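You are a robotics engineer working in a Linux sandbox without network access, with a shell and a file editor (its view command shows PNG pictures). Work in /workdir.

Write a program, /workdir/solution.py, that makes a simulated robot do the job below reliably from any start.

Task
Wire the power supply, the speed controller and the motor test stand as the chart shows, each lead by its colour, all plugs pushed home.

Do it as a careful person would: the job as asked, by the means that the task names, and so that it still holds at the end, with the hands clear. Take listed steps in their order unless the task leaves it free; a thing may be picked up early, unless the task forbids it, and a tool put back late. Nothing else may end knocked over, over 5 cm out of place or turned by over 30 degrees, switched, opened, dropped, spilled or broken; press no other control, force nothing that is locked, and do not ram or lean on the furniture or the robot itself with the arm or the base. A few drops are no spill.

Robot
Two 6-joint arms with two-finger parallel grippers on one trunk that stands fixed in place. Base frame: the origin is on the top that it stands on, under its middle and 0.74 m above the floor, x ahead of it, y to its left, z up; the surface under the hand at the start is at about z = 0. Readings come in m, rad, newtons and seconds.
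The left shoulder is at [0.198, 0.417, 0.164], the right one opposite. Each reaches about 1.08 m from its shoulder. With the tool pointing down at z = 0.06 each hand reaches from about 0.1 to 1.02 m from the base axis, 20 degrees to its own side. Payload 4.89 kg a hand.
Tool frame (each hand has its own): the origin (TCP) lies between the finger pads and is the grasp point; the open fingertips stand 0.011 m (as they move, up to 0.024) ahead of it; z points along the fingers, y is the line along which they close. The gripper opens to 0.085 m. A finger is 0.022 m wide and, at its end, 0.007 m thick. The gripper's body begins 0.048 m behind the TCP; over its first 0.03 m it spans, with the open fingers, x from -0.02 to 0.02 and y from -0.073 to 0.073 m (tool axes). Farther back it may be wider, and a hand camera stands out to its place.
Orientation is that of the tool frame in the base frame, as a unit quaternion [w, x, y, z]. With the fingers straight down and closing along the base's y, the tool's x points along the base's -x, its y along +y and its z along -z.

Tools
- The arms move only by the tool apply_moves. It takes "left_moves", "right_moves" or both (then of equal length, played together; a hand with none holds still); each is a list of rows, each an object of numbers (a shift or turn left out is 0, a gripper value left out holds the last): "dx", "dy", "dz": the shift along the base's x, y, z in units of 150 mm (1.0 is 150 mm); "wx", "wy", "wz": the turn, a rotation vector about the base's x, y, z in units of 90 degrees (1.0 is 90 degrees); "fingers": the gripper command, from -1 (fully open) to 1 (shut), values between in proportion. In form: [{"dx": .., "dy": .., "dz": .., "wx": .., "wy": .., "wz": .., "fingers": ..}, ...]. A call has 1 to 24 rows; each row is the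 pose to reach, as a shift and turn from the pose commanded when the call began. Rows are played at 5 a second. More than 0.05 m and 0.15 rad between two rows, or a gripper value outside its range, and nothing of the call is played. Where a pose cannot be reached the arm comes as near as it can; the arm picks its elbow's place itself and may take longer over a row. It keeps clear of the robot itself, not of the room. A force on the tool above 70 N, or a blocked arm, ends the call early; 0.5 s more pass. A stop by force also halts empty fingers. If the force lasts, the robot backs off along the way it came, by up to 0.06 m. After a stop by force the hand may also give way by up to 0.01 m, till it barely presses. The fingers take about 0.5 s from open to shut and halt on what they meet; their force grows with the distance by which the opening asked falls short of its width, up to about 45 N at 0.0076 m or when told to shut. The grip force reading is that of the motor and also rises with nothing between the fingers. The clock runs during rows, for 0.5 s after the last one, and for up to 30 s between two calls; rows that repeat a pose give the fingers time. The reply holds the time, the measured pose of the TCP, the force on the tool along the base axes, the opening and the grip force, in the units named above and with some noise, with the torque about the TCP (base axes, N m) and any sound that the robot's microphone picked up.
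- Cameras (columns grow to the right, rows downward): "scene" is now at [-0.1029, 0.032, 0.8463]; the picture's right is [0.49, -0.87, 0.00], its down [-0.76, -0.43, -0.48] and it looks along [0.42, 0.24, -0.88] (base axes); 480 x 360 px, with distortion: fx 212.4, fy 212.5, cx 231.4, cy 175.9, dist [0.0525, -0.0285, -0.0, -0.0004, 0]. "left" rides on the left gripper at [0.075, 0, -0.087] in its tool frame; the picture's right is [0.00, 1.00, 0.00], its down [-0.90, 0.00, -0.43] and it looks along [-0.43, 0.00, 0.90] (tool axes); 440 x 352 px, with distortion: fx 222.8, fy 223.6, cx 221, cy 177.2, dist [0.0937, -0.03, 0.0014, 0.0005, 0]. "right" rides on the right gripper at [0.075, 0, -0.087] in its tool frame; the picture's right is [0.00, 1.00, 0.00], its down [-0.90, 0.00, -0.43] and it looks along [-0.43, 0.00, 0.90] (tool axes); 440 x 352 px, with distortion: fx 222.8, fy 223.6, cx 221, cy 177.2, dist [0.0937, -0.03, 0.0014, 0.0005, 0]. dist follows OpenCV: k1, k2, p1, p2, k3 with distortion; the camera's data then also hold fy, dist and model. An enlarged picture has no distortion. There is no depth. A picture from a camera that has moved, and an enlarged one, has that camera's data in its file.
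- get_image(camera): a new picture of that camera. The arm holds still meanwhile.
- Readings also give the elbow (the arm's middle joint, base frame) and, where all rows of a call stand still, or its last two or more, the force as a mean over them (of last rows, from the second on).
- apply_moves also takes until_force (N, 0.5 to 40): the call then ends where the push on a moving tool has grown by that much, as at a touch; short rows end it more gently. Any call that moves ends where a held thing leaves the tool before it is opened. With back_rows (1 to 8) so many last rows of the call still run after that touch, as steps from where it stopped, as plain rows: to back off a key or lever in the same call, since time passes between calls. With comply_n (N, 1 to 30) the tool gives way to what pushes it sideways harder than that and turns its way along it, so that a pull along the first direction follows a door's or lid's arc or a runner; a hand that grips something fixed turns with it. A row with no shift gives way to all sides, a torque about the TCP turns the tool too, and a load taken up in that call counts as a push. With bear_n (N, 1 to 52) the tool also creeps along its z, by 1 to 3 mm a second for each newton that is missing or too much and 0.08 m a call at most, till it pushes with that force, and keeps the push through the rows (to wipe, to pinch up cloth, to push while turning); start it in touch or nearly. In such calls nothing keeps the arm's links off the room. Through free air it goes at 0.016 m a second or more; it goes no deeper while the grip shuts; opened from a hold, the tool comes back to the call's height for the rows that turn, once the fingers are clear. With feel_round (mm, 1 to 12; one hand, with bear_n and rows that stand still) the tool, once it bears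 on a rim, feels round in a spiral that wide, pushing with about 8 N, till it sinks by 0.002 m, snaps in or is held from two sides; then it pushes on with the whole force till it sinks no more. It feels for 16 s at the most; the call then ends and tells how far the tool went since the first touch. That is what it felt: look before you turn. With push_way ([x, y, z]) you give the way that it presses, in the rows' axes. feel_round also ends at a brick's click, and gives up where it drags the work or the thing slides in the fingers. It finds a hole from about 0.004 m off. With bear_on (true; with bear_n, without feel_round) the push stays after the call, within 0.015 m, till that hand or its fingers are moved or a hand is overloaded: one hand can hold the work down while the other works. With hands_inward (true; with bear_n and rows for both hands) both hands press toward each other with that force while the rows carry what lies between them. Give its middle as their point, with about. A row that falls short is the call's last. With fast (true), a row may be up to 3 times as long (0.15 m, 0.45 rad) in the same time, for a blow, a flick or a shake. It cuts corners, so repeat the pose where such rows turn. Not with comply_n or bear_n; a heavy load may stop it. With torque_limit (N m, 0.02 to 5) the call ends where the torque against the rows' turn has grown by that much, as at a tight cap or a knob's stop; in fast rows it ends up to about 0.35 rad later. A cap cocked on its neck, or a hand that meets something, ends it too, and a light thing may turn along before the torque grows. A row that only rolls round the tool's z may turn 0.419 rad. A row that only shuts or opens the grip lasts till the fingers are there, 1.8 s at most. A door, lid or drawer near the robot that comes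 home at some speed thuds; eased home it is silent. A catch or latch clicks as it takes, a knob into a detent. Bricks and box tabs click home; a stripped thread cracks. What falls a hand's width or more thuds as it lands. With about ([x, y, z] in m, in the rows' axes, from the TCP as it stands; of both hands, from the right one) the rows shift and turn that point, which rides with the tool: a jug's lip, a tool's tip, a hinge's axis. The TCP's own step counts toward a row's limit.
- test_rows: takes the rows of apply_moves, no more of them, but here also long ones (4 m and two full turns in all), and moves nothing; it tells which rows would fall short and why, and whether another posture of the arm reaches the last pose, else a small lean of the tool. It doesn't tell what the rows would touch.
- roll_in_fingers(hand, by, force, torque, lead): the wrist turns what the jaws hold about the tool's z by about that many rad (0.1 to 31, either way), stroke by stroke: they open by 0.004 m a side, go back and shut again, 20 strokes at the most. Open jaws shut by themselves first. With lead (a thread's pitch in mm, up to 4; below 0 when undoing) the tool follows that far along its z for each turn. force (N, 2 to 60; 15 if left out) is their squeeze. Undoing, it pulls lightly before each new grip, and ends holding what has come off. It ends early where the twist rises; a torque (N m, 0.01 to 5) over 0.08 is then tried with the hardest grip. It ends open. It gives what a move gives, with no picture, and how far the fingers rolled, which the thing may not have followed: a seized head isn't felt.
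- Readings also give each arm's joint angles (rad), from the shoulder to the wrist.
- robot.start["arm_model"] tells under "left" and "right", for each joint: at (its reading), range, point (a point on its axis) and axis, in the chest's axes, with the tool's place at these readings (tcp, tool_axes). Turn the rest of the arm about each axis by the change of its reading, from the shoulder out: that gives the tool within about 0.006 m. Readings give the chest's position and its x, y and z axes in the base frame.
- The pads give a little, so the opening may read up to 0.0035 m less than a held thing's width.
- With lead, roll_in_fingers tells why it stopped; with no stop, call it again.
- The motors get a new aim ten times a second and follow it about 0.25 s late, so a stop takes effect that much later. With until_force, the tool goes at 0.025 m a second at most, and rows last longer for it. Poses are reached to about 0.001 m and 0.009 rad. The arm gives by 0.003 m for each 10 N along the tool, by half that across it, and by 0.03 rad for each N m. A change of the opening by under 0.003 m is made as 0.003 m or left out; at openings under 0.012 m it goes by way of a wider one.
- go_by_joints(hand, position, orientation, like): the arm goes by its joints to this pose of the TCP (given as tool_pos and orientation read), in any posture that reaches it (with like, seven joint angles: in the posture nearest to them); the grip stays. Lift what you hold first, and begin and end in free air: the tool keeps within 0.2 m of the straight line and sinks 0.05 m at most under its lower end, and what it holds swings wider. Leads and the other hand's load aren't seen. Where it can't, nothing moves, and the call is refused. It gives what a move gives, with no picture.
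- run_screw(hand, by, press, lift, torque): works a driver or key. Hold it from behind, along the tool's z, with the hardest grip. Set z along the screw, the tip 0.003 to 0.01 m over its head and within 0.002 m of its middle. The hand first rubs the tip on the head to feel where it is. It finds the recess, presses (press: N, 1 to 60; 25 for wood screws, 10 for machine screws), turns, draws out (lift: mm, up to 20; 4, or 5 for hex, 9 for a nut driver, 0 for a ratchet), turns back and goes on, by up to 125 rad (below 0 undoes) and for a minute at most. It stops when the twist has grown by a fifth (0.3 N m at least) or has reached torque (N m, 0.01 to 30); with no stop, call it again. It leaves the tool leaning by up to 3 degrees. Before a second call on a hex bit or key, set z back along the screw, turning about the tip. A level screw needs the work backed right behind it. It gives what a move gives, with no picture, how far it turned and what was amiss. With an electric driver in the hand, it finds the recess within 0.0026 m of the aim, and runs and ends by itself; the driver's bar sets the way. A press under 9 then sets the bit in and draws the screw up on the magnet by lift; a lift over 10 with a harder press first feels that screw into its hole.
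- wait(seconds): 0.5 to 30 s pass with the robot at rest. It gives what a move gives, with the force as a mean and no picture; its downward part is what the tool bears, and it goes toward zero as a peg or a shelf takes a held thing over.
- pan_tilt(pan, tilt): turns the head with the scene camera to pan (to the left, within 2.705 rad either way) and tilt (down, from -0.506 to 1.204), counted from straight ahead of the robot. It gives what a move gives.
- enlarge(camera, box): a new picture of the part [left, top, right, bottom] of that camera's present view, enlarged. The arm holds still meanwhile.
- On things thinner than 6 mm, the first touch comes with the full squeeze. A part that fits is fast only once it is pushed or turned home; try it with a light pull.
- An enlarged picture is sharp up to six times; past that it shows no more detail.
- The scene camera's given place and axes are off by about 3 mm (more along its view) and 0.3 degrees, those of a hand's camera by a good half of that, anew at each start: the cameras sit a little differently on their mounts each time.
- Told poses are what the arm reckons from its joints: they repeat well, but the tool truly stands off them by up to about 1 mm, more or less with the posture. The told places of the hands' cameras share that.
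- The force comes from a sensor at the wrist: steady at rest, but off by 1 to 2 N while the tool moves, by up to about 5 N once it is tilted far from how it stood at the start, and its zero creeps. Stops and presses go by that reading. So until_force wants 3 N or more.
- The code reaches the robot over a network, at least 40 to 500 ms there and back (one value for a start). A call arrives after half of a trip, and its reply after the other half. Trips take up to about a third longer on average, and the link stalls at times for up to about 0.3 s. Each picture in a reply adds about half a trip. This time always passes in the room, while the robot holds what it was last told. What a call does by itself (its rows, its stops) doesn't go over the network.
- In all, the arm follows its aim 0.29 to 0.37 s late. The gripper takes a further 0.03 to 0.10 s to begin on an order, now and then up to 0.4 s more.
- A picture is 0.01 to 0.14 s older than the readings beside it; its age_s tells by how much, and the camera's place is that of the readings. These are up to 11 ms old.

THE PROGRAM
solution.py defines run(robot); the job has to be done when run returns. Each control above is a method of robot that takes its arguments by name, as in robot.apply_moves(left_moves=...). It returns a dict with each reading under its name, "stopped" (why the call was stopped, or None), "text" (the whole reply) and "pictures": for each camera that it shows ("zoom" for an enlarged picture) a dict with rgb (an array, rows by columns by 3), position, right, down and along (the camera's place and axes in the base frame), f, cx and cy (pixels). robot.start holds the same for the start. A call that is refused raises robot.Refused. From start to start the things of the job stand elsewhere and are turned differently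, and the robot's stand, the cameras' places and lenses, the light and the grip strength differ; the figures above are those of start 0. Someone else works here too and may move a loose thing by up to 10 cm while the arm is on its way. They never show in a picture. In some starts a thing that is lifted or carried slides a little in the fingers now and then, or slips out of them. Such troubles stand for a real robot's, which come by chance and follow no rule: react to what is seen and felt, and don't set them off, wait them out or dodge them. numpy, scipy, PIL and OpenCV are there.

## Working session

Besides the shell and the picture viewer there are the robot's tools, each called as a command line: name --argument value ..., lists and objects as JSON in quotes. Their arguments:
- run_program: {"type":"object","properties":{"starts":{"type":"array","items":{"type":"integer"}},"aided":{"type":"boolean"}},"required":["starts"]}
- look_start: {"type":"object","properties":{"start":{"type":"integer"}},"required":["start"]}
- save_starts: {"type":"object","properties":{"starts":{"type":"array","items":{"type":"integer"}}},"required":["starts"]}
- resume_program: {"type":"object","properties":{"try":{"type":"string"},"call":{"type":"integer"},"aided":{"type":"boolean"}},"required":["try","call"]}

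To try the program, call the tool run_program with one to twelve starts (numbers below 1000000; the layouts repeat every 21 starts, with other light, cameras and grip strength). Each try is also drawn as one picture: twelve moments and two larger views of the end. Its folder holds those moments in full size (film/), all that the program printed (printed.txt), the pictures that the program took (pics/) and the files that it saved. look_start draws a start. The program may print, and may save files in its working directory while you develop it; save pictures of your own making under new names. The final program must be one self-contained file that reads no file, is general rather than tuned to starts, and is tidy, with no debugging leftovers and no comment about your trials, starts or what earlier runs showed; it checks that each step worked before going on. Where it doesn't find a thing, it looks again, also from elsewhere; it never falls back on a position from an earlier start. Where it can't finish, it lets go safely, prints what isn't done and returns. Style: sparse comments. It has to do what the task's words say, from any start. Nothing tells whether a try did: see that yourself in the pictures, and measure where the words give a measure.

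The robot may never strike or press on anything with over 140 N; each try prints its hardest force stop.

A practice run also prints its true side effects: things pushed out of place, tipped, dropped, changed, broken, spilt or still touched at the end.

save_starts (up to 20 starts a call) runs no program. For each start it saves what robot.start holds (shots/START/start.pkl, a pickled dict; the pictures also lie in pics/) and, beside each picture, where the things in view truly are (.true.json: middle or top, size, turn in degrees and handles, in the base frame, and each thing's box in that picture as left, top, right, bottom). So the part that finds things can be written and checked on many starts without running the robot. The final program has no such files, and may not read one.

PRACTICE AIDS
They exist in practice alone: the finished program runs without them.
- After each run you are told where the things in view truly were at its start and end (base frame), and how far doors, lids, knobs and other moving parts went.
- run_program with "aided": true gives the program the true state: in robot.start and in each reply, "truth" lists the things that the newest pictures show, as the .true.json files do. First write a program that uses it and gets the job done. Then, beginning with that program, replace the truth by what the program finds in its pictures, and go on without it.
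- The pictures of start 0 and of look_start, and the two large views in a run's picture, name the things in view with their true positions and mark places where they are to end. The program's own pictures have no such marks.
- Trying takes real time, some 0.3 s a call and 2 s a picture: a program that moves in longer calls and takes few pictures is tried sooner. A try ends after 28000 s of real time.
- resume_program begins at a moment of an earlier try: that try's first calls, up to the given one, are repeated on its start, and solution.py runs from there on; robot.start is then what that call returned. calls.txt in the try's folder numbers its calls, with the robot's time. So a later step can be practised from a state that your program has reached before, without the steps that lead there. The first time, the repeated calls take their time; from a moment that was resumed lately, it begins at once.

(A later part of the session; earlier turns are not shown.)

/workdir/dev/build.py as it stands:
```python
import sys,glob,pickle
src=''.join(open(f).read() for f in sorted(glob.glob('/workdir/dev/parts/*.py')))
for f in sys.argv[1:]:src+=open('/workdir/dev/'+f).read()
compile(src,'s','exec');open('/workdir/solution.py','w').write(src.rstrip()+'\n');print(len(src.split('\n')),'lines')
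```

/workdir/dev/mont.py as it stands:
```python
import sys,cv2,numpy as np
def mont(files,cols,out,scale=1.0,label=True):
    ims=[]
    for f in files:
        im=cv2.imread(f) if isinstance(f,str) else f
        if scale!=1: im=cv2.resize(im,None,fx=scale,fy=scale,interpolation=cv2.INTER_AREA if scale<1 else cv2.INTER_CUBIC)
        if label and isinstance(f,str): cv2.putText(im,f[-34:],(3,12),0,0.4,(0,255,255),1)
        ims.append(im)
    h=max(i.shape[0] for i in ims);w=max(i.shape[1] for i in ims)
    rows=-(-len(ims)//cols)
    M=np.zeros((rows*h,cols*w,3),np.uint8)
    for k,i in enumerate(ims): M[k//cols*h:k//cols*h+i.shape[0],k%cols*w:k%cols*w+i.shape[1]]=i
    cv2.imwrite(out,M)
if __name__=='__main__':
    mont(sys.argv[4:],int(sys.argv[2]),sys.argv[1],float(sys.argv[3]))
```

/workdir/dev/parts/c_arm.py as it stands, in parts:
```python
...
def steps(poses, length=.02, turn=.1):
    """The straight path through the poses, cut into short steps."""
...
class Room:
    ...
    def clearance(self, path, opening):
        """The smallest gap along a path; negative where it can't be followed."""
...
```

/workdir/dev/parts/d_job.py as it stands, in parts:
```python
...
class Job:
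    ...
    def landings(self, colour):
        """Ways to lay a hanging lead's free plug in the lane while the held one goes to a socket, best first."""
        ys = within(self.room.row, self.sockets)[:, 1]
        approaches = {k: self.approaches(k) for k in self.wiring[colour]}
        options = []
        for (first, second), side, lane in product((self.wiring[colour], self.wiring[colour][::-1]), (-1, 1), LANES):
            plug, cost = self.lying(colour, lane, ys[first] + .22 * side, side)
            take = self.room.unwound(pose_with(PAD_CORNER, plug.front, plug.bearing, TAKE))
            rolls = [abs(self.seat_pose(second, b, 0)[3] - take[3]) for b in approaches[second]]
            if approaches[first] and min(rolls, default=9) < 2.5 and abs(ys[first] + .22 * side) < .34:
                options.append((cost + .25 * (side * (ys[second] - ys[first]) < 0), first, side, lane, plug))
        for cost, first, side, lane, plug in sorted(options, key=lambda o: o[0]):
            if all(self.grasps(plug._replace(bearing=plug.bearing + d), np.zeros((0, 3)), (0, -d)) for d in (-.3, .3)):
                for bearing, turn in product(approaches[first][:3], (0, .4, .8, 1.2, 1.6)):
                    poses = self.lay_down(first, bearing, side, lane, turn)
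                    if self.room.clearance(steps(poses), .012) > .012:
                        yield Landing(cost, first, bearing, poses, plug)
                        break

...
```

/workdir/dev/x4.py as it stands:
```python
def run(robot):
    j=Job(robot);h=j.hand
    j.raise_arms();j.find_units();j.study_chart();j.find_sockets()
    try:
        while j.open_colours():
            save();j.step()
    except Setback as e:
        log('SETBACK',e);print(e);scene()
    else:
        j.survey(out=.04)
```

```bash
cd /workdir/dev; python3 - <<'E'
def sub(f,a,b):
    s=open(f).read();assert s.count(a)==1,(f,a,s.count(a));open(f,'w').write(s.replace(a,b))
D='parts/d_job.py'
sub(D,"if self.room.clearance(steps(poses), .012) > .012:","if np.ptp([p[3] for p in poses]) < 2 and self.room.clearance(steps(poses), .012) > .012:")
E
python3 t_plan.py 10 7 11 | cut -c1-150; python3 build.py hook.py x4.py
```

```text
== start 10 row 0.29 chart [0.5  0.3  0.14]
red    grasp 0.00 lift True | supply +     b   0 land 0.08 [0.18 0.07]  -90 turn  337 | 2nd 0.00 b 360 back 0.04 z 0.15 0.27 0.5s
black  grasp 0.07 lift False | supply -     b   0 land 0.09 [0.18 0.02]  -90 turn  337 | 2nd 0.00 b 350 back 0.06 z 0.15 0.27 0.4s
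blue   grasp 0.00 lift True | U            b   0 land 0.00 [ 0.2  -0.01]   90 turn   46 | 2nd 0.00 b  10 back 0.06 z 0.15 0.24 0.4s
white  grasp 0.04 lift True | W            b  30 land 0.00 [ 0.2 -0.1]   90 turn   30 | 2nd 0.00 b   0 back 0.08 z 0.15 0.19 0.3s
yellow grasp 0.36 lift False | V            b   0 land 0.00 [ 0.13 -0.06]   90 turn   23 | 2nd 0.00 b  30 back 0.00 z 0.15 0.14 0.5s
== start 11 row 0.24 chart [0.45 0.27 0.03]
red    grasp 0.30 lift True | supply +     b   0 land 0.41 [0.13 0.07]  -90 turn  314 | 2nd 0.30 b 350 back 0.06 z 0.15 0.26 0.4s
black  grasp 0.40 lift True | supply -     b   0 land 0.36 [0.13 0.02]  -90 turn  314 | 2nd 0.10 b 340 back 0.06 z 0.15 0.27 0.3s
blue   grasp 0.00 lift True | B            b   0 land 0.34 [0.12 0.16]   90 turn   69 | 2nd 0.00 b   0 back 0.08 z 0.15 0.24 0.4s
white  grasp 0.00 lift True | W            b  30 land 0.04 [ 0.16 -0.1 ]   90 turn   30 | 2nd 0.00 b   0 back 0.08 z 0.15 0.19 0.3s
yellow grasp 0.00 lift True | V            b   0 land 0.00 [ 0.13 -0.06]   90 turn   23 | 2nd 0.00 b  10 back 0.06 z 0.15 0.14 0.3s
== start 7 row 0.24 chart [0.46 0.3  0.09]
red    grasp 0.00 lift True | supply +     b   0 land 0.07 [0.13 0.07]  -90 turn  314 | 2nd 0.00 b 350 back 0.06 z 0.15 0.26 0.4s
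black  grasp 0.27 lift True | supply -     b   0 land 0.07 [0.14 0.02]  -90 turn  314 | 2nd 0.00 b 330 back 0.08 z 0.15 0.26 0.3s
blue   grasp 0.00 lift True | U            b   0 land 0.02 [ 0.15 -0.01]   90 turn   23 | 2nd 0.00 b   0 back 0.08 z 0.15 0.24 0.4s
white  grasp 0.28 lift True | W            b  30 land 0.00 [ 0.17 -0.1 ]   90 turn   30 | 2nd 0.00 b   0 back 0.08 z 0.15 0.19 0.3s
yellow grasp 0.19 lift True | V            b   0 land 0.00 [ 0.13 -0.06]   90 turn   23 | 2nd 0.00 b  10 back 0.06 z 0.15 0.14 0.3s
977 lines
```

run_program --starts '[0,4,10,7]' --aided true

```text
start 0: the program ran to its end; ended at 100 s after 56 calls; force stops 0; side effects: red lead b is still touched; picture: runs/013_start0/film.png
truly, at the start (base frame, m): red test lead middle [0.369, 0.22, 0.005]; red banana plug middle [0.25, 0.292, 0.009], turned 25.0 degrees; red banana plug middle [0.386, 0.062, 0.006], turned -14.0 degrees; black test lead middle [0.33, 0.615, 0.003]; black banana plug middle [0.334, 0.789, 0.006], turned 0.0 degrees; yellow test lead middle [0.299, 0.137, 0.003]; yellow banana plug middle [0.299, 0.311, 0.006], turned 1.0 degrees; yellow banana plug middle [0.299, -0.037, 0.006], turned 179.0 degrees; blue test lead middle [0.375, 0.374, 0.003]; blue banana plug middle [0.375, 0.548, 0.006], turned -1.0 degrees; blue banana plug middle [0.405, 0.208, 0.006], turned -153.0 degrees; white test lead middle [0.401, 0.516, 0.003]; white banana plug middle [0.387, 0.689, 0.006], turned 7.0 degrees; white banana plug middle [0.415, 0.342, 0.006], turned 153.0 degrees; retract box middle [0.255, 1.005, 0.016], turned -90.0 degrees; receiver box middle [0.205, 1.12, 0.012], turned -90.0 degrees
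truly, at the end (base frame, m): red test lead middle [0.225, 0.645, 0.064]; red banana plug middle [0.239, 0.73, 0.094], turned 9.0 degrees; black test lead middle [0.33, 0.615, 0.003]; black banana plug middle [0.334, 0.789, 0.006], turned 1.0 degrees; yellow test lead middle [0.298, 0.136, 0.003]; yellow banana plug middle [0.301, 0.31, 0.006], turned -5.0 degrees; yellow banana plug middle [0.299, -0.038, 0.006], turned 180.0 degrees; blue test lead middle [0.316, 0.335, 0.018]; blue banana plug middle [0.344, 0.259, 0.006], turned -107.0 degrees; blue banana plug middle [0.42, 0.304, 0.006], turned -134.0 degrees; white test lead middle [0.401, 0.516, 0.003]; white banana plug middle [0.415, 0.342, 0.006], turned 171.0 degrees; retract box middle [0.255, 1.005, 0.016], turned -90.0 degrees; wiring chart middle [0.567, 0.489, 0.133], turned -91.0 degrees; wheel box middle [0.295, 1.12, 0.015], turned -90.0 degrees; receiver box middle [0.205, 1.12, 0.012], turned -90.0 degrees
the red plug does not go into supply +

start 4: the program ran to its end; ended at 59 s after 28 calls; force stops 1, the hardest at 82 N; side effects: none; picture: runs/013_start4/film.png
truly, at the start (base frame, m): red test lead middle [0.415, 0.159, 0.003]; red banana plug middle [0.415, 0.332, 0.006], turned 1.0 degrees; red banana plug middle [0.414, -0.015, 0.006], turned 120.0 degrees; black test lead middle [0.377, 0.62, 0.003]; black banana plug middle [0.428, 0.786, 0.006], turned -15.0 degrees; black banana plug middle [0.327, 0.453, 0.006], turned -14.0 degrees; yellow test lead middle [0.324, 0.158, 0.003]; yellow banana plug middle [0.331, 0.332, 0.006], turned -1.0 degrees; yellow banana plug middle [0.317, -0.016, 0.006], turned 173.0 degrees; blue test lead middle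 [0.396, 0.364, 0.003]; blue banana plug middle [0.382, 0.536, 0.006], turned 11.0 degrees; blue banana plug middle [0.406, 0.191, 0.006], turned 82.0 degrees; white test lead middle [0.376, 0.619, 0.003]; white banana plug middle [0.385, 0.792, 0.006], turned -2.0 degrees; white banana plug middle [0.368, 0.445, 0.006], turned -1.0 degrees; retract box middle [0.255, 1.005, 0.016], turned -90.0 degrees
truly, at the end (base frame, m): red test lead middle [0.415, 0.159, 0.003]; red banana plug middle [0.415, 0.332, 0.006], turned 1.0 degrees; red banana plug middle [0.414, -0.015, 0.006], turned 120.0 degrees; black test lead middle [0.326, 0.644, 0.007]; black banana plug middle [0.378, 0.664, 0.006], turned 90.0 degrees; black banana plug middle [0.321, 0.746, 0.006], turned -150.0 degrees; yellow test lead middle [0.324, 0.158, 0.003]; yellow banana plug middle [0.331, 0.332, 0.006], turned -1.0 degrees; yellow banana plug middle [0.317, -0.016, 0.006], turned 173.0 degrees; blue test lead middle [0.403, 0.373, 0.003]; blue banana plug middle [0.398, 0.547, 0.006], turned 1.0 degrees; blue banana plug middle [0.404, 0.198, 0.006], turned 176.0 degrees; white test lead middle [0.343, 0.603, 0.004]; white banana plug middle [0.382, 0.752, 0.006], turned -40.0 degrees; white banana plug middle [0.441, 0.502, 0.007], turned -85.0 degrees; wiring chart middle [0.551, 0.339, 0.133], turned -95.0 degrees
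the fingers do not hold the black plug alone

start 10: the program ran to its end; ended at 83 s after 43 calls; force stops 0; side effects: none; picture: runs/013_start10/film.png
truly, at the start (base frame, m): red test lead middle [0.449, 0.034, 0.003]; red banana plug middle [0.429, 0.206, 0.006], turned 8.0 degrees; red banana plug middle [0.469, -0.139, 0.006], turned 10.0 degrees; black test lead middle [0.4, 0.467, 0.003]; black banana plug middle [0.467, 0.624, 0.006], turned -13.0 degrees; black banana plug middle [0.326, 0.313, 0.006], turned 8.0 degrees; yellow test lead middle [0.32, 0.056, 0.003]; yellow banana plug middle [0.316, 0.23, 0.006], turned 2.0 degrees; yellow banana plug middle [0.323, -0.118, 0.006], turned 177.0 degrees; blue test lead middle [0.434, 0.276, 0.003]; blue banana plug middle [0.444, 0.45, 0.006], turned -1.0 degrees; blue banana plug middle [0.424, 0.103, 0.006], turned 4.0 degrees; white test lead middle [0.34, 0.487, 0.005]; white banana plug middle [0.348, 0.658, 0.006], turned 170.0 degrees; white banana plug middle [0.363, 0.314, 0.006], turned 9.0 degrees; wiring chart middle [0.595, 0.314, 0.133], turned -82.0 degrees
truly, at the end (base frame, m): red test lead middle [0.242, 0.473, 0.067]; red banana plug middle [0.338, 0.347, 0.011], turned 176.0 degrees; red banana plug middle [0.225, 0.58, 0.07], turned -9.0 degrees; black test lead middle [0.396, 0.465, 0.003]; black banana plug middle [0.467, 0.623, 0.006], turned 159.0 degrees; black banana plug middle [0.308, 0.314, 0.006], turned -17.0 degrees; yellow test lead middle [0.32, 0.056, 0.003]; yellow banana plug middle [0.316, 0.23, 0.006], turned 2.0 degrees; yellow banana plug middle [0.323, -0.118, 0.006], turned 177.0 degrees; blue test lead middle [0.434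, 0.276, 0.003]; blue banana plug middle [0.444, 0.45, 0.006], turned 1.0 degrees; blue banana plug middle [0.424, 0.103, 0.006], turned 162.0 degrees; white test lead middle [0.34, 0.487, 0.005]; white banana plug middle [0.348, 0.658, 0.006], turned 170.0 degrees; white banana plug middle [0.363, 0.314, 0.006], turned 10.0 degrees; wiring chart middle [0.595, 0.314, 0.133], turned -82.0 degrees
no plug of the red lead can be taken

start 7: the program ran to its end; ended at 76 s after 42 calls; force stops 0; side effects: none; picture: runs/013_start7/film.png
truly, at the start (base frame, m): red test lead middle [0.373, -0.017, 0.003]; red banana plug middle [0.37, 0.157, 0.006], turned 2.0 degrees; red banana plug middle [0.376, -0.191, 0.006], turned 4.0 degrees; black test lead middle [0.308, 0.459, 0.003]; black banana plug middle [0.321, 0.627, 0.006], turned 9.0 degrees; black banana plug middle [0.303, 0.292, 0.006], turned -174.0 degrees; yellow test lead middle [0.321, -0.067, 0.003]; yellow banana plug middle [0.305, 0.107, 0.006], turned 6.0 degrees; yellow banana plug middle [0.338, -0.24, 0.006], turned -179.0 degrees; blue test lead middle [0.404, 0.203, 0.003]; blue banana plug middle [0.392, 0.376, 0.006], turned 6.0 degrees; blue banana plug middle [0.417, 0.029, 0.006], turned 6.0 degrees; white test lead middle [0.313, 0.389, 0.004]; white banana plug middle [0.329, 0.216, 0.006], turned -174.0 degrees; wiring chart middle [0.551, 0.311, 0.133], turned -85.0 degrees
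truly, at the end (base frame, m): red test lead middle [0.232, 0.428, 0.07]; red banana plug middle [0.311, 0.294, 0.01], turned 57.0 degrees; red banana plug middle [0.225, 0.53, 0.07], turned -1.0 degrees; black test lead middle [0.308, 0.458, 0.003]; black banana plug middle [0.322, 0.627, 0.006], turned 6.0 degrees; black banana plug middle [0.299, 0.29, 0.006], turned -173.0 degrees; yellow test lead middle [0.321, -0.067, 0.003]; yellow banana plug middle [0.305, 0.107, 0.006], turned 6.0 degrees; yellow banana plug middle [0.338, -0.24, 0.006], turned -179.0 degrees; blue test lead middle [0.404, 0.203, 0.003]; blue banana plug middle [0.392, 0.376, 0.006], turned 6.0 degrees; blue banana plug middle [0.417, 0.029, 0.006], turned 6.0 degrees; white test lead middle [0.315, 0.389, 0.004]; white banana plug middle [0.33, 0.217, 0.006], turned -179.0 degrees; wiring chart middle [0.551, 0.311, 0.133], turned -85.0 degrees
no plug of the red lead can be taken
```

```bash
cd /workdir; for k in 0 4; do echo "#### $k"; tail -n +14 runs/013_start$k/log.txt | grep -v STATE | cut -c1-200; done
```

```text
#### 0
 14 look_from<find_sockets mv9 6s t26.7 p[0.3282 0.1613 0.2049] 180/12 j6 0.35 F[-0.6  1.3  0.8] T[-0.15 -0.11  0.09] w0.0851 g0  
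 15 find_sockets<run enlarge 2s 
 16 look_from<survey mv6 4s t29.2 p[0.4076 0.1184 0.3065] 180/5 j6 0.39 F[-0.3  0.5  0. ] T[-0.07 -0.06  0.02] w0.0851 g0  
 17 survey<step enlarge 1s 
 18 look_from<survey mv10 7s t32.8 p[0.4085 0.4385 0.3068] 180/5 j6 -0.42 F[-0.3  0.2  0.4] T[-0.02 -0.05  0.02] w0.0851 g0  
 19 survey<step enlarge 2s 
 20 look_from<survey mv10 7s t36.4 p[0.4073 0.7579 0.3065] 180/5 j6 -1.01 F[-0.1  0.   0.1] T[ 0.02 -0.06  0.03] w0.0851 g0  
 21 survey<step enlarge 1s 
      black [0.3279 0.4271] 268 1.52 [0.09, 0.2]
      black [0.3368 0.7971] 88 1.44 [0.2, 0.4]
      red [0.2386 0.2874] 179 1.59 []
      red [0.3857 0.0482] 256 1.54 [0.0, 0.2]
      blue [0.3769 0.5571] 89 1.52 [1.17, 1.36]
      blue [0.4125 0.1956] 294 1.45 [1.5, 1.7]
      white [0.4177 0.3277] 275 1.58 [0.0, 0.2]
      white [0.3881 0.6961] 94 1.45 [0.0, 0.2]
      yellow [ 0.3001 -0.0529] 270 1.56 []
      yellow [0.3013 0.3178] 85 1.32 [1.36, 1.57]
CHOSE red (0.0, array([0.3857, 0.0482]), 0)
LANDING 0.4402707054277705 supply + 0.0280006464968695 [0.3456 0.508  0.006 ] -89.97199935350312
 22 take<step mv19 11s t42.3 p[0.3997 0.1055 0.1356] 256/45 j6 1.29 F[-0.5  1.7  3. ] T[ 0.23 -0.08  0.13] w0.0851 g0  
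 23 look_close<take enlarge 1s 
 24 take<step mv4 4s t44.4 p[0.3941 0.0805 0.06  ] 257/45 j6 1.40 F[-0.6  1.6  3.1] T[ 0.24 -0.08  0.13] w0.0244 g0  
 25 take<step mv5 4s t46.2 p[0.3929 0.0799 0.025 ] 257/45 j6 1.40 F[-0.7  1.3  3.5] T[ 0.31 -0.12  0.15] w0.0244 g0  
 26 take<step mv3 5s t47.9 p[0.3931 0.08   0.0254] 257/45 j6 1.39 F[-0.5  1.8  3.9] T[ 0.26 -0.09  0.13] w0.0120 g45  
 27 take<step mv3 9s t49.3 p[0.3931 0.0802 0.0592] 257/45 j6 1.40 F[-0.9  1.1  2.4] T[ 0.23 -0.12  0.14] w0.0120 g45  
 28 step<run mv17 29s t53.6 p[0.3905 0.1395 0.3597] 278/36 j6 1.75 F[-0.3  0.2  1.3] T[0.17 0.   0.03] w0.0115 g45  
 29 step<run mv16 27s t57.6 p[0.3812 0.3781 0.3601] 360/-0 j6 2.85 F[-0.2 -0.5  0. ] T[ 0.06 -0.06  0.01] w0.0115 g45  
 30 step<run mv13 26s t61.2 p[0.3779 0.5551 0.2268] 360/-3 j6 2.37 F[-0.1 -0.2  0.4] T[ 0.04 -0.05  0.02] w0.0115 g44  
 31 step<run mv12 23s t64.5 p[0.2748 0.7286 0.1404] 360/-45 j6 2.36 F[0.3 2.6 3.2] T[-0.12 -0.35  0.35] w0.0115 g45  
 32 seat<step mv5 13s t66.3 p[0.2448 0.7271 0.1198] 360/-45 j6 2.30 F[0.2 2.7 3.5] T[-0.13 -0.36  0.37] w0.0115 g45  
 33 sight<seat enlarge 3s 
      held [-0.6 -0.9 -3.8  0. ] 0.88 ring [0.  2.8 0.8] 0.71
 34 seat<step mv5 17s t68.9 p[0.2444 0.7303 0.1094] 360/-45 j6 2.30 F[-0.5  2.4  3.5] T[-0.13 -0.47  0.33] w0.0115 g45  
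 35 seat<step mv5 8s t70.8 p[0.2443 0.7305 0.1062] 360/-45 j6 2.30 F[-0.2  2.5  3.6] T[-0.11 -0.42  0.35] w0.0115 g45  
      tip [-0.4  0.5  0.7] depth 0.0
      tip [-0.4  0.5  0.7] depth 0.0
 36 seat<step mv3 5s t72.2 p[0.2444 0.7277 0.1186] 360/-45 j6 2.30 F[0.3 2.9 3. ] T[-0.16 -0.31  0.35] w0.0115 g45  
 37 sight<seat enlarge 1s 
      held [-1.  -0.8 -3.8  0. ] 0.88 ring [0.  2.7 0.9] 0.71
 38 seat<step mv4 8s t74.5 p[0.2458 0.7297 0.1105] 360/-45 j6 2.30 F[0.  2.4 3.3] T[-0.12 -0.37  0.33] w0.0115 g45  
 39 seat<step mv5 7s t76.3 p[0.2461 0.73   0.1071] 360/-45 j6 2.31 F[0.1 2.9 3.5] T[-0.17 -0.38  0.39] w0.0115 g45  
      tip [-0.3  0.1  1.2] depth 1.9
      tip [-0.3  0.1  1.2] depth 1.9
 40 seat<step mv3 5s t77.8 p[0.2446 0.7276 0.1197] 359/-45 j6 2.29 F[-0.1  2.8  2.8] T[-0.16 -0.32  0.35] w0.0115 g44  
 41 sight<seat enlarge 2s 
      held [-0.5 -0.7 -3.8  0. ] 0.88 ring [0.  2.7 1.1] 0.71
 42 seat<step mv4 6s t80.1 p[0.2495 0.7303 0.112 ] 360/-45 j6 2.31 F[0.1 2.9 3.3] T[-0.15 -0.38  0.38] w0.0115 g44  
 43 seat<step mv5 7s t82.0 p[0.2494 0.7303 0.1094] 360/-45 j6 2.31 F[-0.6  2.6  3.3] T[-0.15 -0.44  0.35] w0.0115 g45  
      tip [-0.1  0.2  1.6] depth 5.2
      tip [-0.1  0.2  1.6] depth 5.2
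 44 seat<step mv3 5s t83.4 p[0.245  0.7276 0.1183] 360/-45 j6 2.31 F[0.  3.  2.8] T[-0.18 -0.32  0.38] w0.0115 g44  
 45 sight<seat enlarge 2s 
      held [-0.8 -0.9 -3.8  0. ] 0.88 ring [0.  2.8 0.8] 0.71
 46 seat<step mv5 8s t86.0 p[0.253  0.7296 0.1131] 360/-45 j6 2.32 F[-0.3  2.6  3. ] T[-0.15 -0.37  0.35] w0.0115 g45  
 47 seat<step mv5 7s t87.8 p[0.2529 0.7296 0.1099] 360/-45 j6 2.32 F[-0.5  2.7  3.3] T[-0.14 -0.42  0.38] w0.0115 g45  
      tip [-0.7 -0.3  1.1] depth 9.6
      tip [-0.7 -0.3  1.1] depth 9.6
 48 seat<step mv3 6s t89.2 p[0.2447 0.7278 0.1189] 360/-45 j6 2.30 F[0.2 3.  3.4] T[-0.19 -0.35  0.36] w0.0115 g44  
 49 sight<seat enlarge 2s 
      held [-0.5 -0.8 -3.8  0. ] 0.88 ring [0.  2.8 0.7] 0.71
 50 seat<step mv5 9s t91.8 p[0.2565 0.7308 0.1146] 360/-45 j6 2.33 F[-0.5  2.3  3.3] T[-0.14 -0.42  0.32] w0.0115 g45  
 51 seat<step mv5 7s t93.6 p[0.2564 0.7303 0.1113] 360/-45 j6 2.33 F[-0.1  2.6  3.3] T[-0.11 -0.35  0.35] w0.0115 g44  
      tip [-0.   0.2  1.1] depth 12.6
      tip [-0.   0.2  1.1] depth 12.6
 52 seat<step mv3 5s t95.1 p[0.2448 0.7275 0.1189] 359/-45 j6 2.29 F[0.1 2.6 3. ] T[-0.14 -0.33  0.34] w0.0115 g45  
 53 sight<seat enlarge 1s 
      held [-0.4 -0.5 -3.8  0. ] 0.88 ring [0.  2.7 0.8] 0.71
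 54 seat<step mv5 8s t97.6 p[0.2587 0.73   0.1164] 360/-45 j6 2.33 F[-0.5  2.4  3.1] T[-0.13 -0.38  0.34] w0.0115 g44  
 55 seat<step mv5 7s t99.5 p[0.2583 0.7301 0.1128] 360/-45 j6 2.33 F[-0.3  2.7  3.3] T[-0.18 -0.39  0.36] w0.0115 g45  
      tip [-0.5 -0.   1. ] depth 15.7
      tip [-0.5 -0.   1. ] depth 15.7
SETBACK the red plug does not go into supply +
 56 scene
#### 4
 14 look_from<survey mv6 4s t29.6 p[0.4069 0.1214 0.307 ] 180/5 j6 0.39 F[-0.3  0.  -0.7] T[-0.02 -0.03  0.  ] w0.0852 g0  
 15 survey<step enlarge 1s 
 16 look_from<survey mv10 7s t33.6 p[0.4061 0.4409 0.3066] 180/5 j6 -0.43 F[-0.5 -0.8 -0.6] T[ 0.1  -0.07 -0.01] w0.0852 g0  
 17 survey<step enlarge 2s 
 18 look_from<survey mv11 7s t37.7 p[0.4061 0.7609 0.307 ] 180/5 j6 -1.02 F[ 0.2 -0.1  0.1] T[0.02 0.01 0.  ] w0.0852 g0  
 19 survey<step enlarge 1s 
      black [0.3248 0.4448] 253 1.53 [0.0, 0.2]
      black [0.4302 0.7962] 73 1.52 [0.0, 0.2]
      red [ 0.4131 -0.026 ] 271 1.56 [0.0, 0.2]
      red [0.4144 0.344 ] 90 1.45 [0.41, 0.46]
      blue [0.3799 0.5469] 99 1.39 [0.3, 0.5]
      blue [0.4061 0.1799] 277 1.34 [0.8, 1.0]
      white [0.3854 0.8036] 86 1.61 [0.0, 0.2]
      white [0.3666 0.4356] 268 1.49 [0.01, 0.22]
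      yellow [0.3319 0.3433] 86 1.54 [0.0, 0.2]
      yellow [ 0.3158 -0.026 ] 268 1.54 []
CHOSE black (0.0, array([0.3248, 0.4448]), 0)
LANDING 0.23107153207025102 supply - 0.037638480101295335 [0.3342 0.4611 0.006 ] -89.9623615198987
 20 take<step mv13 9s t42.6 p[0.3425 0.5011 0.1351] 253/45 j6 0.23 F[ 0.3 -0.5  0.5] T[ 0.01  0.03 -0.04] w0.0852 g0  
 21 look_close<take enlarge 2s 
 22 take<step mv4 4s t45.0 p[0.332  0.4709 0.0597] 254/45 j6 0.25 F[ 0.5 -1.   0.9] T[ 0.09  0.   -0.06] w0.0235 g0  
 23 take<step mv5 4s t47.1 p[0.3328 0.4702 0.0247] 254/45 j6 0.25 F[-0.2 -0.8  2. ] T[ 0.1  -0.04 -0.01] w0.0235 g0  
 24 take<step mv3 7s t48.4 p[0.3329 0.4706 0.0252] 254/45 j6 0.25 F[ 0.1 -0.7  0.7] T[ 0.05 -0.01 -0.01] w0.0120 g0 stopped in row 1 (left hand): the force on the tool passed its limit at 82 N (the re
 25 take<step mv3 13s t50.1 p[0.3319 0.4701 0.0601] 254/45 j6 0.25 F[ 0.2 -0.4  0.4] T[ 0.    0.01 -0.02] w0.0000 g31  stops so far: 1, the hardest at 82 N
 26 step<run mv17 12s t54.4 p[0.3654 0.4427 0.3602] 275/36 j6 0.62 F[-0.5 -0.1 -0.3] T[-0.08 -0.04  0.03] w0.0000 g31  stops so far: 1, the hardest at 82 N
 27 step<run mv16 10s t58.7 p[0.3696 0.3309 0.36  ] 360/-0 j6 3.00 F[-0.5  0.6  0.1] T[-0.08 -0.05 -0.02] w0.0000 g31  stops so far: 1, the hardest at 82 N
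SETBACK the fingers do not hold the black plug alone
 28 scene
```

```bash
cd /workdir; for k in 10 7; do echo "#### $k"; grep -A100 CHOSE runs/013_start$k/log.txt | grep -v STATE | cut -c1-170; done; python3 dev/mont.py /tmp/m.png 4 1 $(ls runs/013_start10/pics/*zoom.png | tail -7) $(ls runs/013_start7/pics/*zoom.png | tail -5)
```

```text
#### 10
CHOSE red (0.0, array([ 0.4692, -0.1509]), 360)
LANDING 0.07068185883558786 supply + -0.014324925540015224 [0.4033 0.3602 0.006 ] -90.01432492554001
 20 take<step mv21 13s t36.4 p[ 0.4621 -0.0919  0.1349] 277/45 j6 2.32 F[ 1.1 -0.2 -0.1] T[-0.02  0.11 -0.08] w0.0852 g0  
 21 look_close<take enlarge 1s 
 22 take<step mv4 4s t38.4 p[ 0.4656 -0.1221  0.0596] 276/45 j6 2.37 F[ 1.6 -0.4  0.6] T[ 0.07  0.16 -0.12] w0.0244 g0  
 23 take<step mv5 4s t40.2 p[ 0.4661 -0.1231  0.0243] 276/45 j6 2.35 F[ 1.5 -0.9  0.9] T[ 0.14  0.14 -0.11] w0.0244 g0  
 24 take<step mv3 5s t41.8 p[ 0.466  -0.1231  0.0247] 276/45 j6 2.35 F[ 0.5 -1.   1.8] T[ 0.04  0.11 -0.09] w0.0120 g36  
 25 take<step mv3 8s t43.2 p[ 0.4659 -0.1226  0.0601] 276/45 j6 2.37 F[ 1.5 -0.6 -0.9] T[-0.05  0.13 -0.13] w0.0120 g36  
 26 step<run mv15 21s t47.1 p[ 0.4233 -0.0948  0.3599] 281/41 j6 2.45 F[ 1.  -1.1 -0.2] T[ 0.08  0.1  -0.06] w0.0120 g36  
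 27 step<run mv15 18s t50.9 p[0.4358 0.2162 0.3598] 337/0 j6 2.92 F[-0.6 -0.5 -0.6] T[ 0.06 -0.1   0.  ] w0.0120 g36  
 28 step<run mv14 17s t54.6 p[0.4316 0.4143 0.2196] 341/-7 j6 2.51 F[-0.4 -0.1 -0.1] T[ 0.02 -0.08  0.  ] w0.0120 g36  
 29 step<run mv13 24s t58.0 p[0.2722 0.5795 0.1405] 360/-45 j6 2.59 F[ 0.2  0.3 -1.1] T[-0.03  0.08  0.06] w0.0120 g36  
 30 seat<step mv5 10s t59.8 p[0.2425 0.5805 0.1186] 360/-45 j6 2.53 F[ 0.3  0.7 -1.1] T[-0.07  0.09  0.1 ] w0.0120 g36  
 31 sight<seat enlarge 2s 
      held [-3.3  1.8 -1.9  0. ] 0.89 ring [ 0.  -2.   0.1] 0.71
 32 seat<step mv5 8s t62.2 p[0.2418 0.5802 0.1066] 360/-45 j6 2.53 F[-0.2  0.9 -0.8] T[-0.09  0.01  0.11] w0.0120 g36  
 33 seat<step mv5 7s t64.1 p[0.2423 0.5803 0.0984] 360/-45 j6 2.53 F[0.4 1.  1.3] T[-0.04  0.04  0.06] w0.0120 g35  
      tip [ 0.2  0.2 -3.7] depth 0.0
 34 seat<step mv5 10s t65.9 p[0.2428 0.5801 0.0932] 360/-46 j6 2.54 F[ 1.6  0.  11.7] T[-0.06  0.33  0.06] w0.0120 g36  
 35 seat<step mv5 15s t67.7 p[0.2436 0.5802 0.0878] 360/-45 j6 2.54 F[ 3.   0.1 12.5] T[-0.06  0.27  0.07] w0.0115 g36  
 36 seat<step mv5 8s t69.5 p[0.2436 0.5804 0.0848] 360/-46 j6 2.54 F[ 0.8 -1.3 23. ] T[-0.07  0.46  0.12] w0.0115 g36  heard: snap
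      tip [  0.9   0.3 -17. ] depth 0.0
 37 seat<step mv2 5s t70.7 p[0.2434 0.5804 0.0849] 360/-45 j6 2.54 F[ 2.8  0.2 12.7] T[-0.05  0.29  0.09] w0.0115 g36  
 38 seat<step mv3 5s t72.8 p[0.2435 0.5803 0.0849] 360/-45 j6 2.54 F[-0.5  0.7 -1. ] T[-0.07  0.02  0.09] w0.0236 g0  
 39 seat<step mv5 4s t74.6 p[0.2905 0.58   0.1365] 360/-45 j6 2.61 F[-0.3  0.5 -1.9] T[-0.07  0.12  0.04] w0.0236 g0  
 40 look_from<survey mv15 10s t78.4 p[0.3498 0.4654 0.2258] 267/-19 j6 1.12 F[-0.4 -0.2 -0.9] T[ 0.08 -0.04 -0.03] w0.0852 g0  
 41 look_from<survey mv14 7s t82.0 p[0.4052 0.3603 0.3062] 180/5 j6 -0.21 F[-0.6  0.3 -0.6] T[-0.05 -0.09  0.  ] w0.0852 g0  
 42 survey<step enlarge 1s 
      black [0.3012 0.305 ] 238 1.16 [0.18, 0.38]
      red [0.3434 0.3389] 311 1.69 []
      blue [0.4426 0.4605] 88 1.42 [0.33, 0.51]
      white [0.3634 0.3036] 282 1.54 [0.3, 0.5]
      yellow [0.3146 0.2402] 88 1.5 [0.38, 0.4]
CHOSE red None
SETBACK no plug of the red lead can be taken
 43 scene
#### 7
CHOSE red (0.0, array([ 0.3758, -0.2028]), 0)
LANDING 0.09739753189768696 supply + -0.045613229309162874 [0.3541 0.3103 0.006 ] -90.04561322930917
 20 take<step mv21 12s t34.2 p[ 0.375  -0.1439  0.1349] 271/45 j6 2.38 F[3.  0.4 0.5] T[ 0.04  0.29 -0.28] w0.0853 g0  
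 21 look_close<take enlarge 1s 
 22 take<step mv4 4s t35.9 p[ 0.374  -0.1741  0.0605] 271/45 j6 2.43 F[2.6 0.2 1.1] T[ 0.13  0.23 -0.23] w0.0240 g0  
 23 take<step mv5 4s t37.6 p[ 0.3738 -0.1756  0.0256] 271/45 j6 2.44 F[2.3 2.1 4.2] T[ 0.09  0.25 -0.24] w0.0240 g0  
 24 take<step mv3 4s t39.0 p[ 0.3741 -0.1756  0.0258] 271/45 j6 2.44 F[3.1 0.3 4.5] T[ 0.11  0.25 -0.23] w0.0120 g31  
 25 take<step mv3 6s t40.3 p[ 0.3732 -0.1751  0.0586] 271/45 j6 2.44 F[2.9 0.5 0.3] T[ 0.04  0.27 -0.27] w0.0120 g32  
 26 step<run mv15 18s t44.0 p[ 0.3736 -0.1482  0.3602] 274/41 j6 2.46 F[ 3.1 -0.3  0.5] T[ 0.13  0.3  -0.24] w0.0120 g32  
 27 step<run mv15 16s t47.7 p[0.3776 0.1556 0.3593] 314/0 j6 2.70 F[ 0.1 -0.4 -0.4] T[ 0.06 -0.02  0.  ] w0.0120 g32  
 28 step<run mv13 22s t51.0 p[0.3783 0.3355 0.2273] 318/-3 j6 2.28 F[ 0.3 -0.3 -0.6] T[0.04 0.02 0.  ] w0.0120 g32  
 29 step<run mv13 20s t54.2 p[0.2729 0.5297 0.1409] 360/-45 j6 2.68 F[ 1.   0.8 -2.1] T[-0.09  0.25  0.06] w0.0120 g31  
 30 seat<step mv5 12s t55.9 p[0.2433 0.5307 0.1194] 360/-45 j6 2.62 F[ 0.4  1.1 -1.6] T[-0.13  0.16  0.1 ] w0.0120 g32  
 31 sight<seat enlarge 1s 
      held [-3.6  2.9  0.   1.1] 0.87 ring [-0.  -3.3  0.6] 0.71
 32 seat<step mv5 8s t58.0 p[0.2431 0.5301 0.1056] 360/-45 j6 2.63 F[ 0.6  0.7 -1. ] T[-0.11  0.12  0.05] w0.0120 g32  
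 33 seat<step mv5 6s t59.7 p[0.2438 0.5303 0.0968] 360/-45 j6 2.63 F[2.9 1.9 2.4] T[-0.12  0.07  0.1 ] w0.0120 g32  
      tip [ 0.6  0.5 -5.5] depth 0.0
 34 seat<step mv5 7s t61.4 p[0.2441 0.5303 0.0909] 360/-46 j6 2.64 F[ 1.8 -0.7  9.4] T[-0.22  0.25  0.15] w0.0120 g32  
 35 seat<step mv5 8s t63.1 p[0.2443 0.5302 0.0862] 360/-46 j6 2.64 F[ 0.  -2.9 17.7] T[-0.13  0.47  0.11] w0.0120 g31  heard: snap
      tip [  0.5   0.2 -15.8] depth 0.0
 36 seat<step mv2 4s t64.1 p[0.2441 0.5301 0.0863] 360/-46 j6 2.64 F[2.1 1.2 6.2] T[-0.08  0.32  0.08] w0.0120 g31  
 37 seat<step mv3 5s t66.0 p[0.2441 0.5301 0.0862] 360/-46 j6 2.64 F[ 0.5  0.9 -1.3] T[-0.13  0.15  0.08] w0.0245 g0  
 38 seat<step mv5 4s t67.7 p[0.2919 0.5301 0.1389] 360/-45 j6 2.69 F[ 0.   0.9 -2.1] T[-0.12  0.19  0.05] w0.0245 g0  
 39 look_from<survey mv15 8s t71.4 p[0.3517 0.4162 0.226 ] 266/-19 j6 1.30 F[-1.4  0.3 -0.9] T[-0.01 -0.21 -0.08] w0.0853 g0  
 40 look_from<survey mv14 8s t74.9 p[0.4063 0.3102 0.3063] 180/5 j6 -0.06 F[-0.2  0.4 -0.3] T[-0.06 -0.02 -0.01] w0.0853 g0  
 41 survey<step enlarge 1s 
      red [0.3143 0.2835] 296 1.54 []
      blue [0.3904 0.3887] 94 1.38 [0.48, 0.68]
      white [0.3298 0.2054] 272 1.51 [0.2, 0.4]
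CHOSE red None
SETBACK no plug of the red lead can be taken
 42 scene
```

View /tmp/m.png

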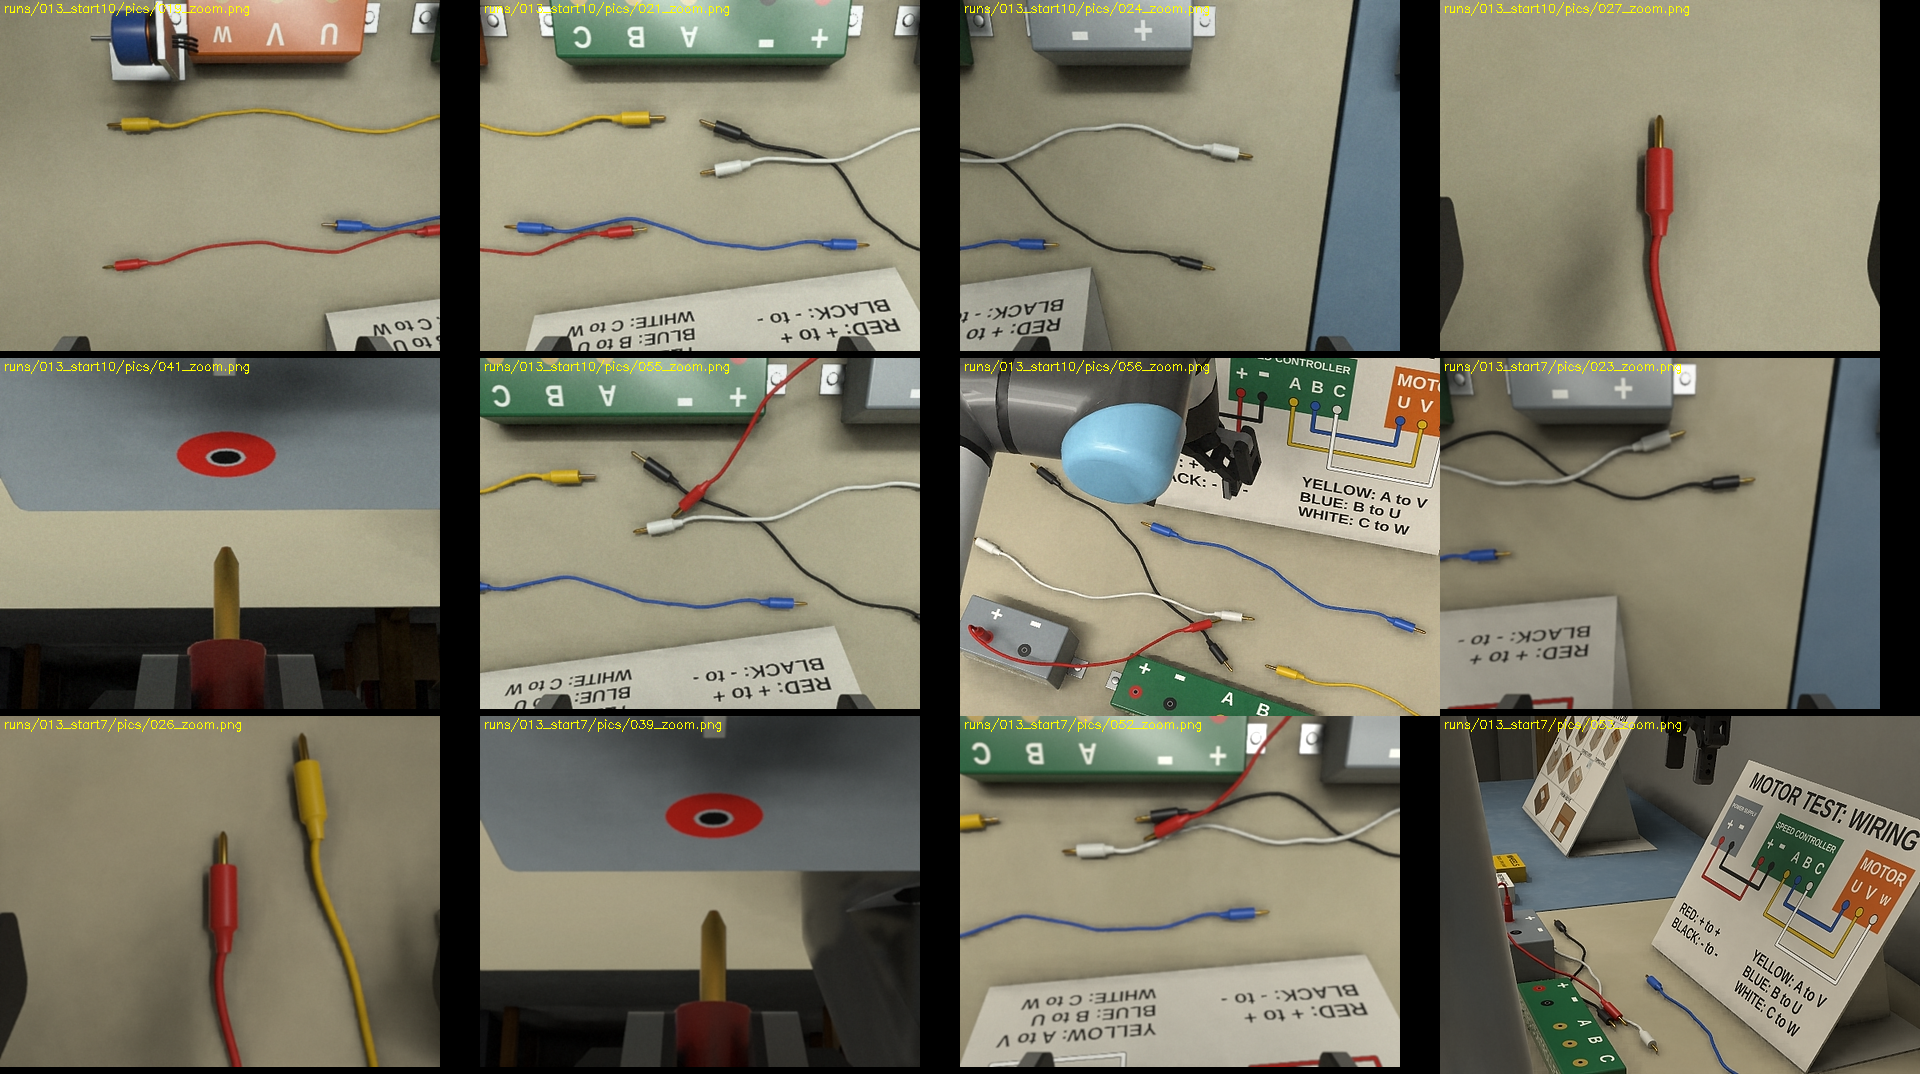

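```bash
cd /workdir; grep "^ 24" runs/013_start4/log.txt; ls runs/013_start4/film; cat runs/013_start4/printed.txt; python3 dev/mont.py /tmp/m.png 4 1 $(ls runs/013_start4/pics/*zoom.png | tail -4) $(ls runs/013_start0/pics/*zoom.png | sed -n '5,8p') $(ls runs/013_start0/pics/*zoom.png | tail -1)
```

```text
 24 take<step mv3 7s t48.4 p[0.3329 0.4706 0.0252] 254/45 j6 0.25 F[ 0.1 -0.7  0.7] T[ 0.05 -0.01 -0.01] w0.0120 g0 stopped in row 1 (left hand): the force on the tool passed its limit at 82 N (the readings are from after the stop); the commanded pose is now the measured one stops so far: 1, the hardest at 82 N stopped in row 1 (left hand): the force on the tool passed its limit at 82 N (the readings are from after the stop); the commanded pose is now the measured one
00_0s.png
01_7s.png
02_12s.png
03_12s.png
04_20s.png
05_27s.png
06_34s.png
07_43s.png
08_48s.png
09_48s.png
10_54s.png
11_59s.png
the fingers do not hold the black plug alone
```

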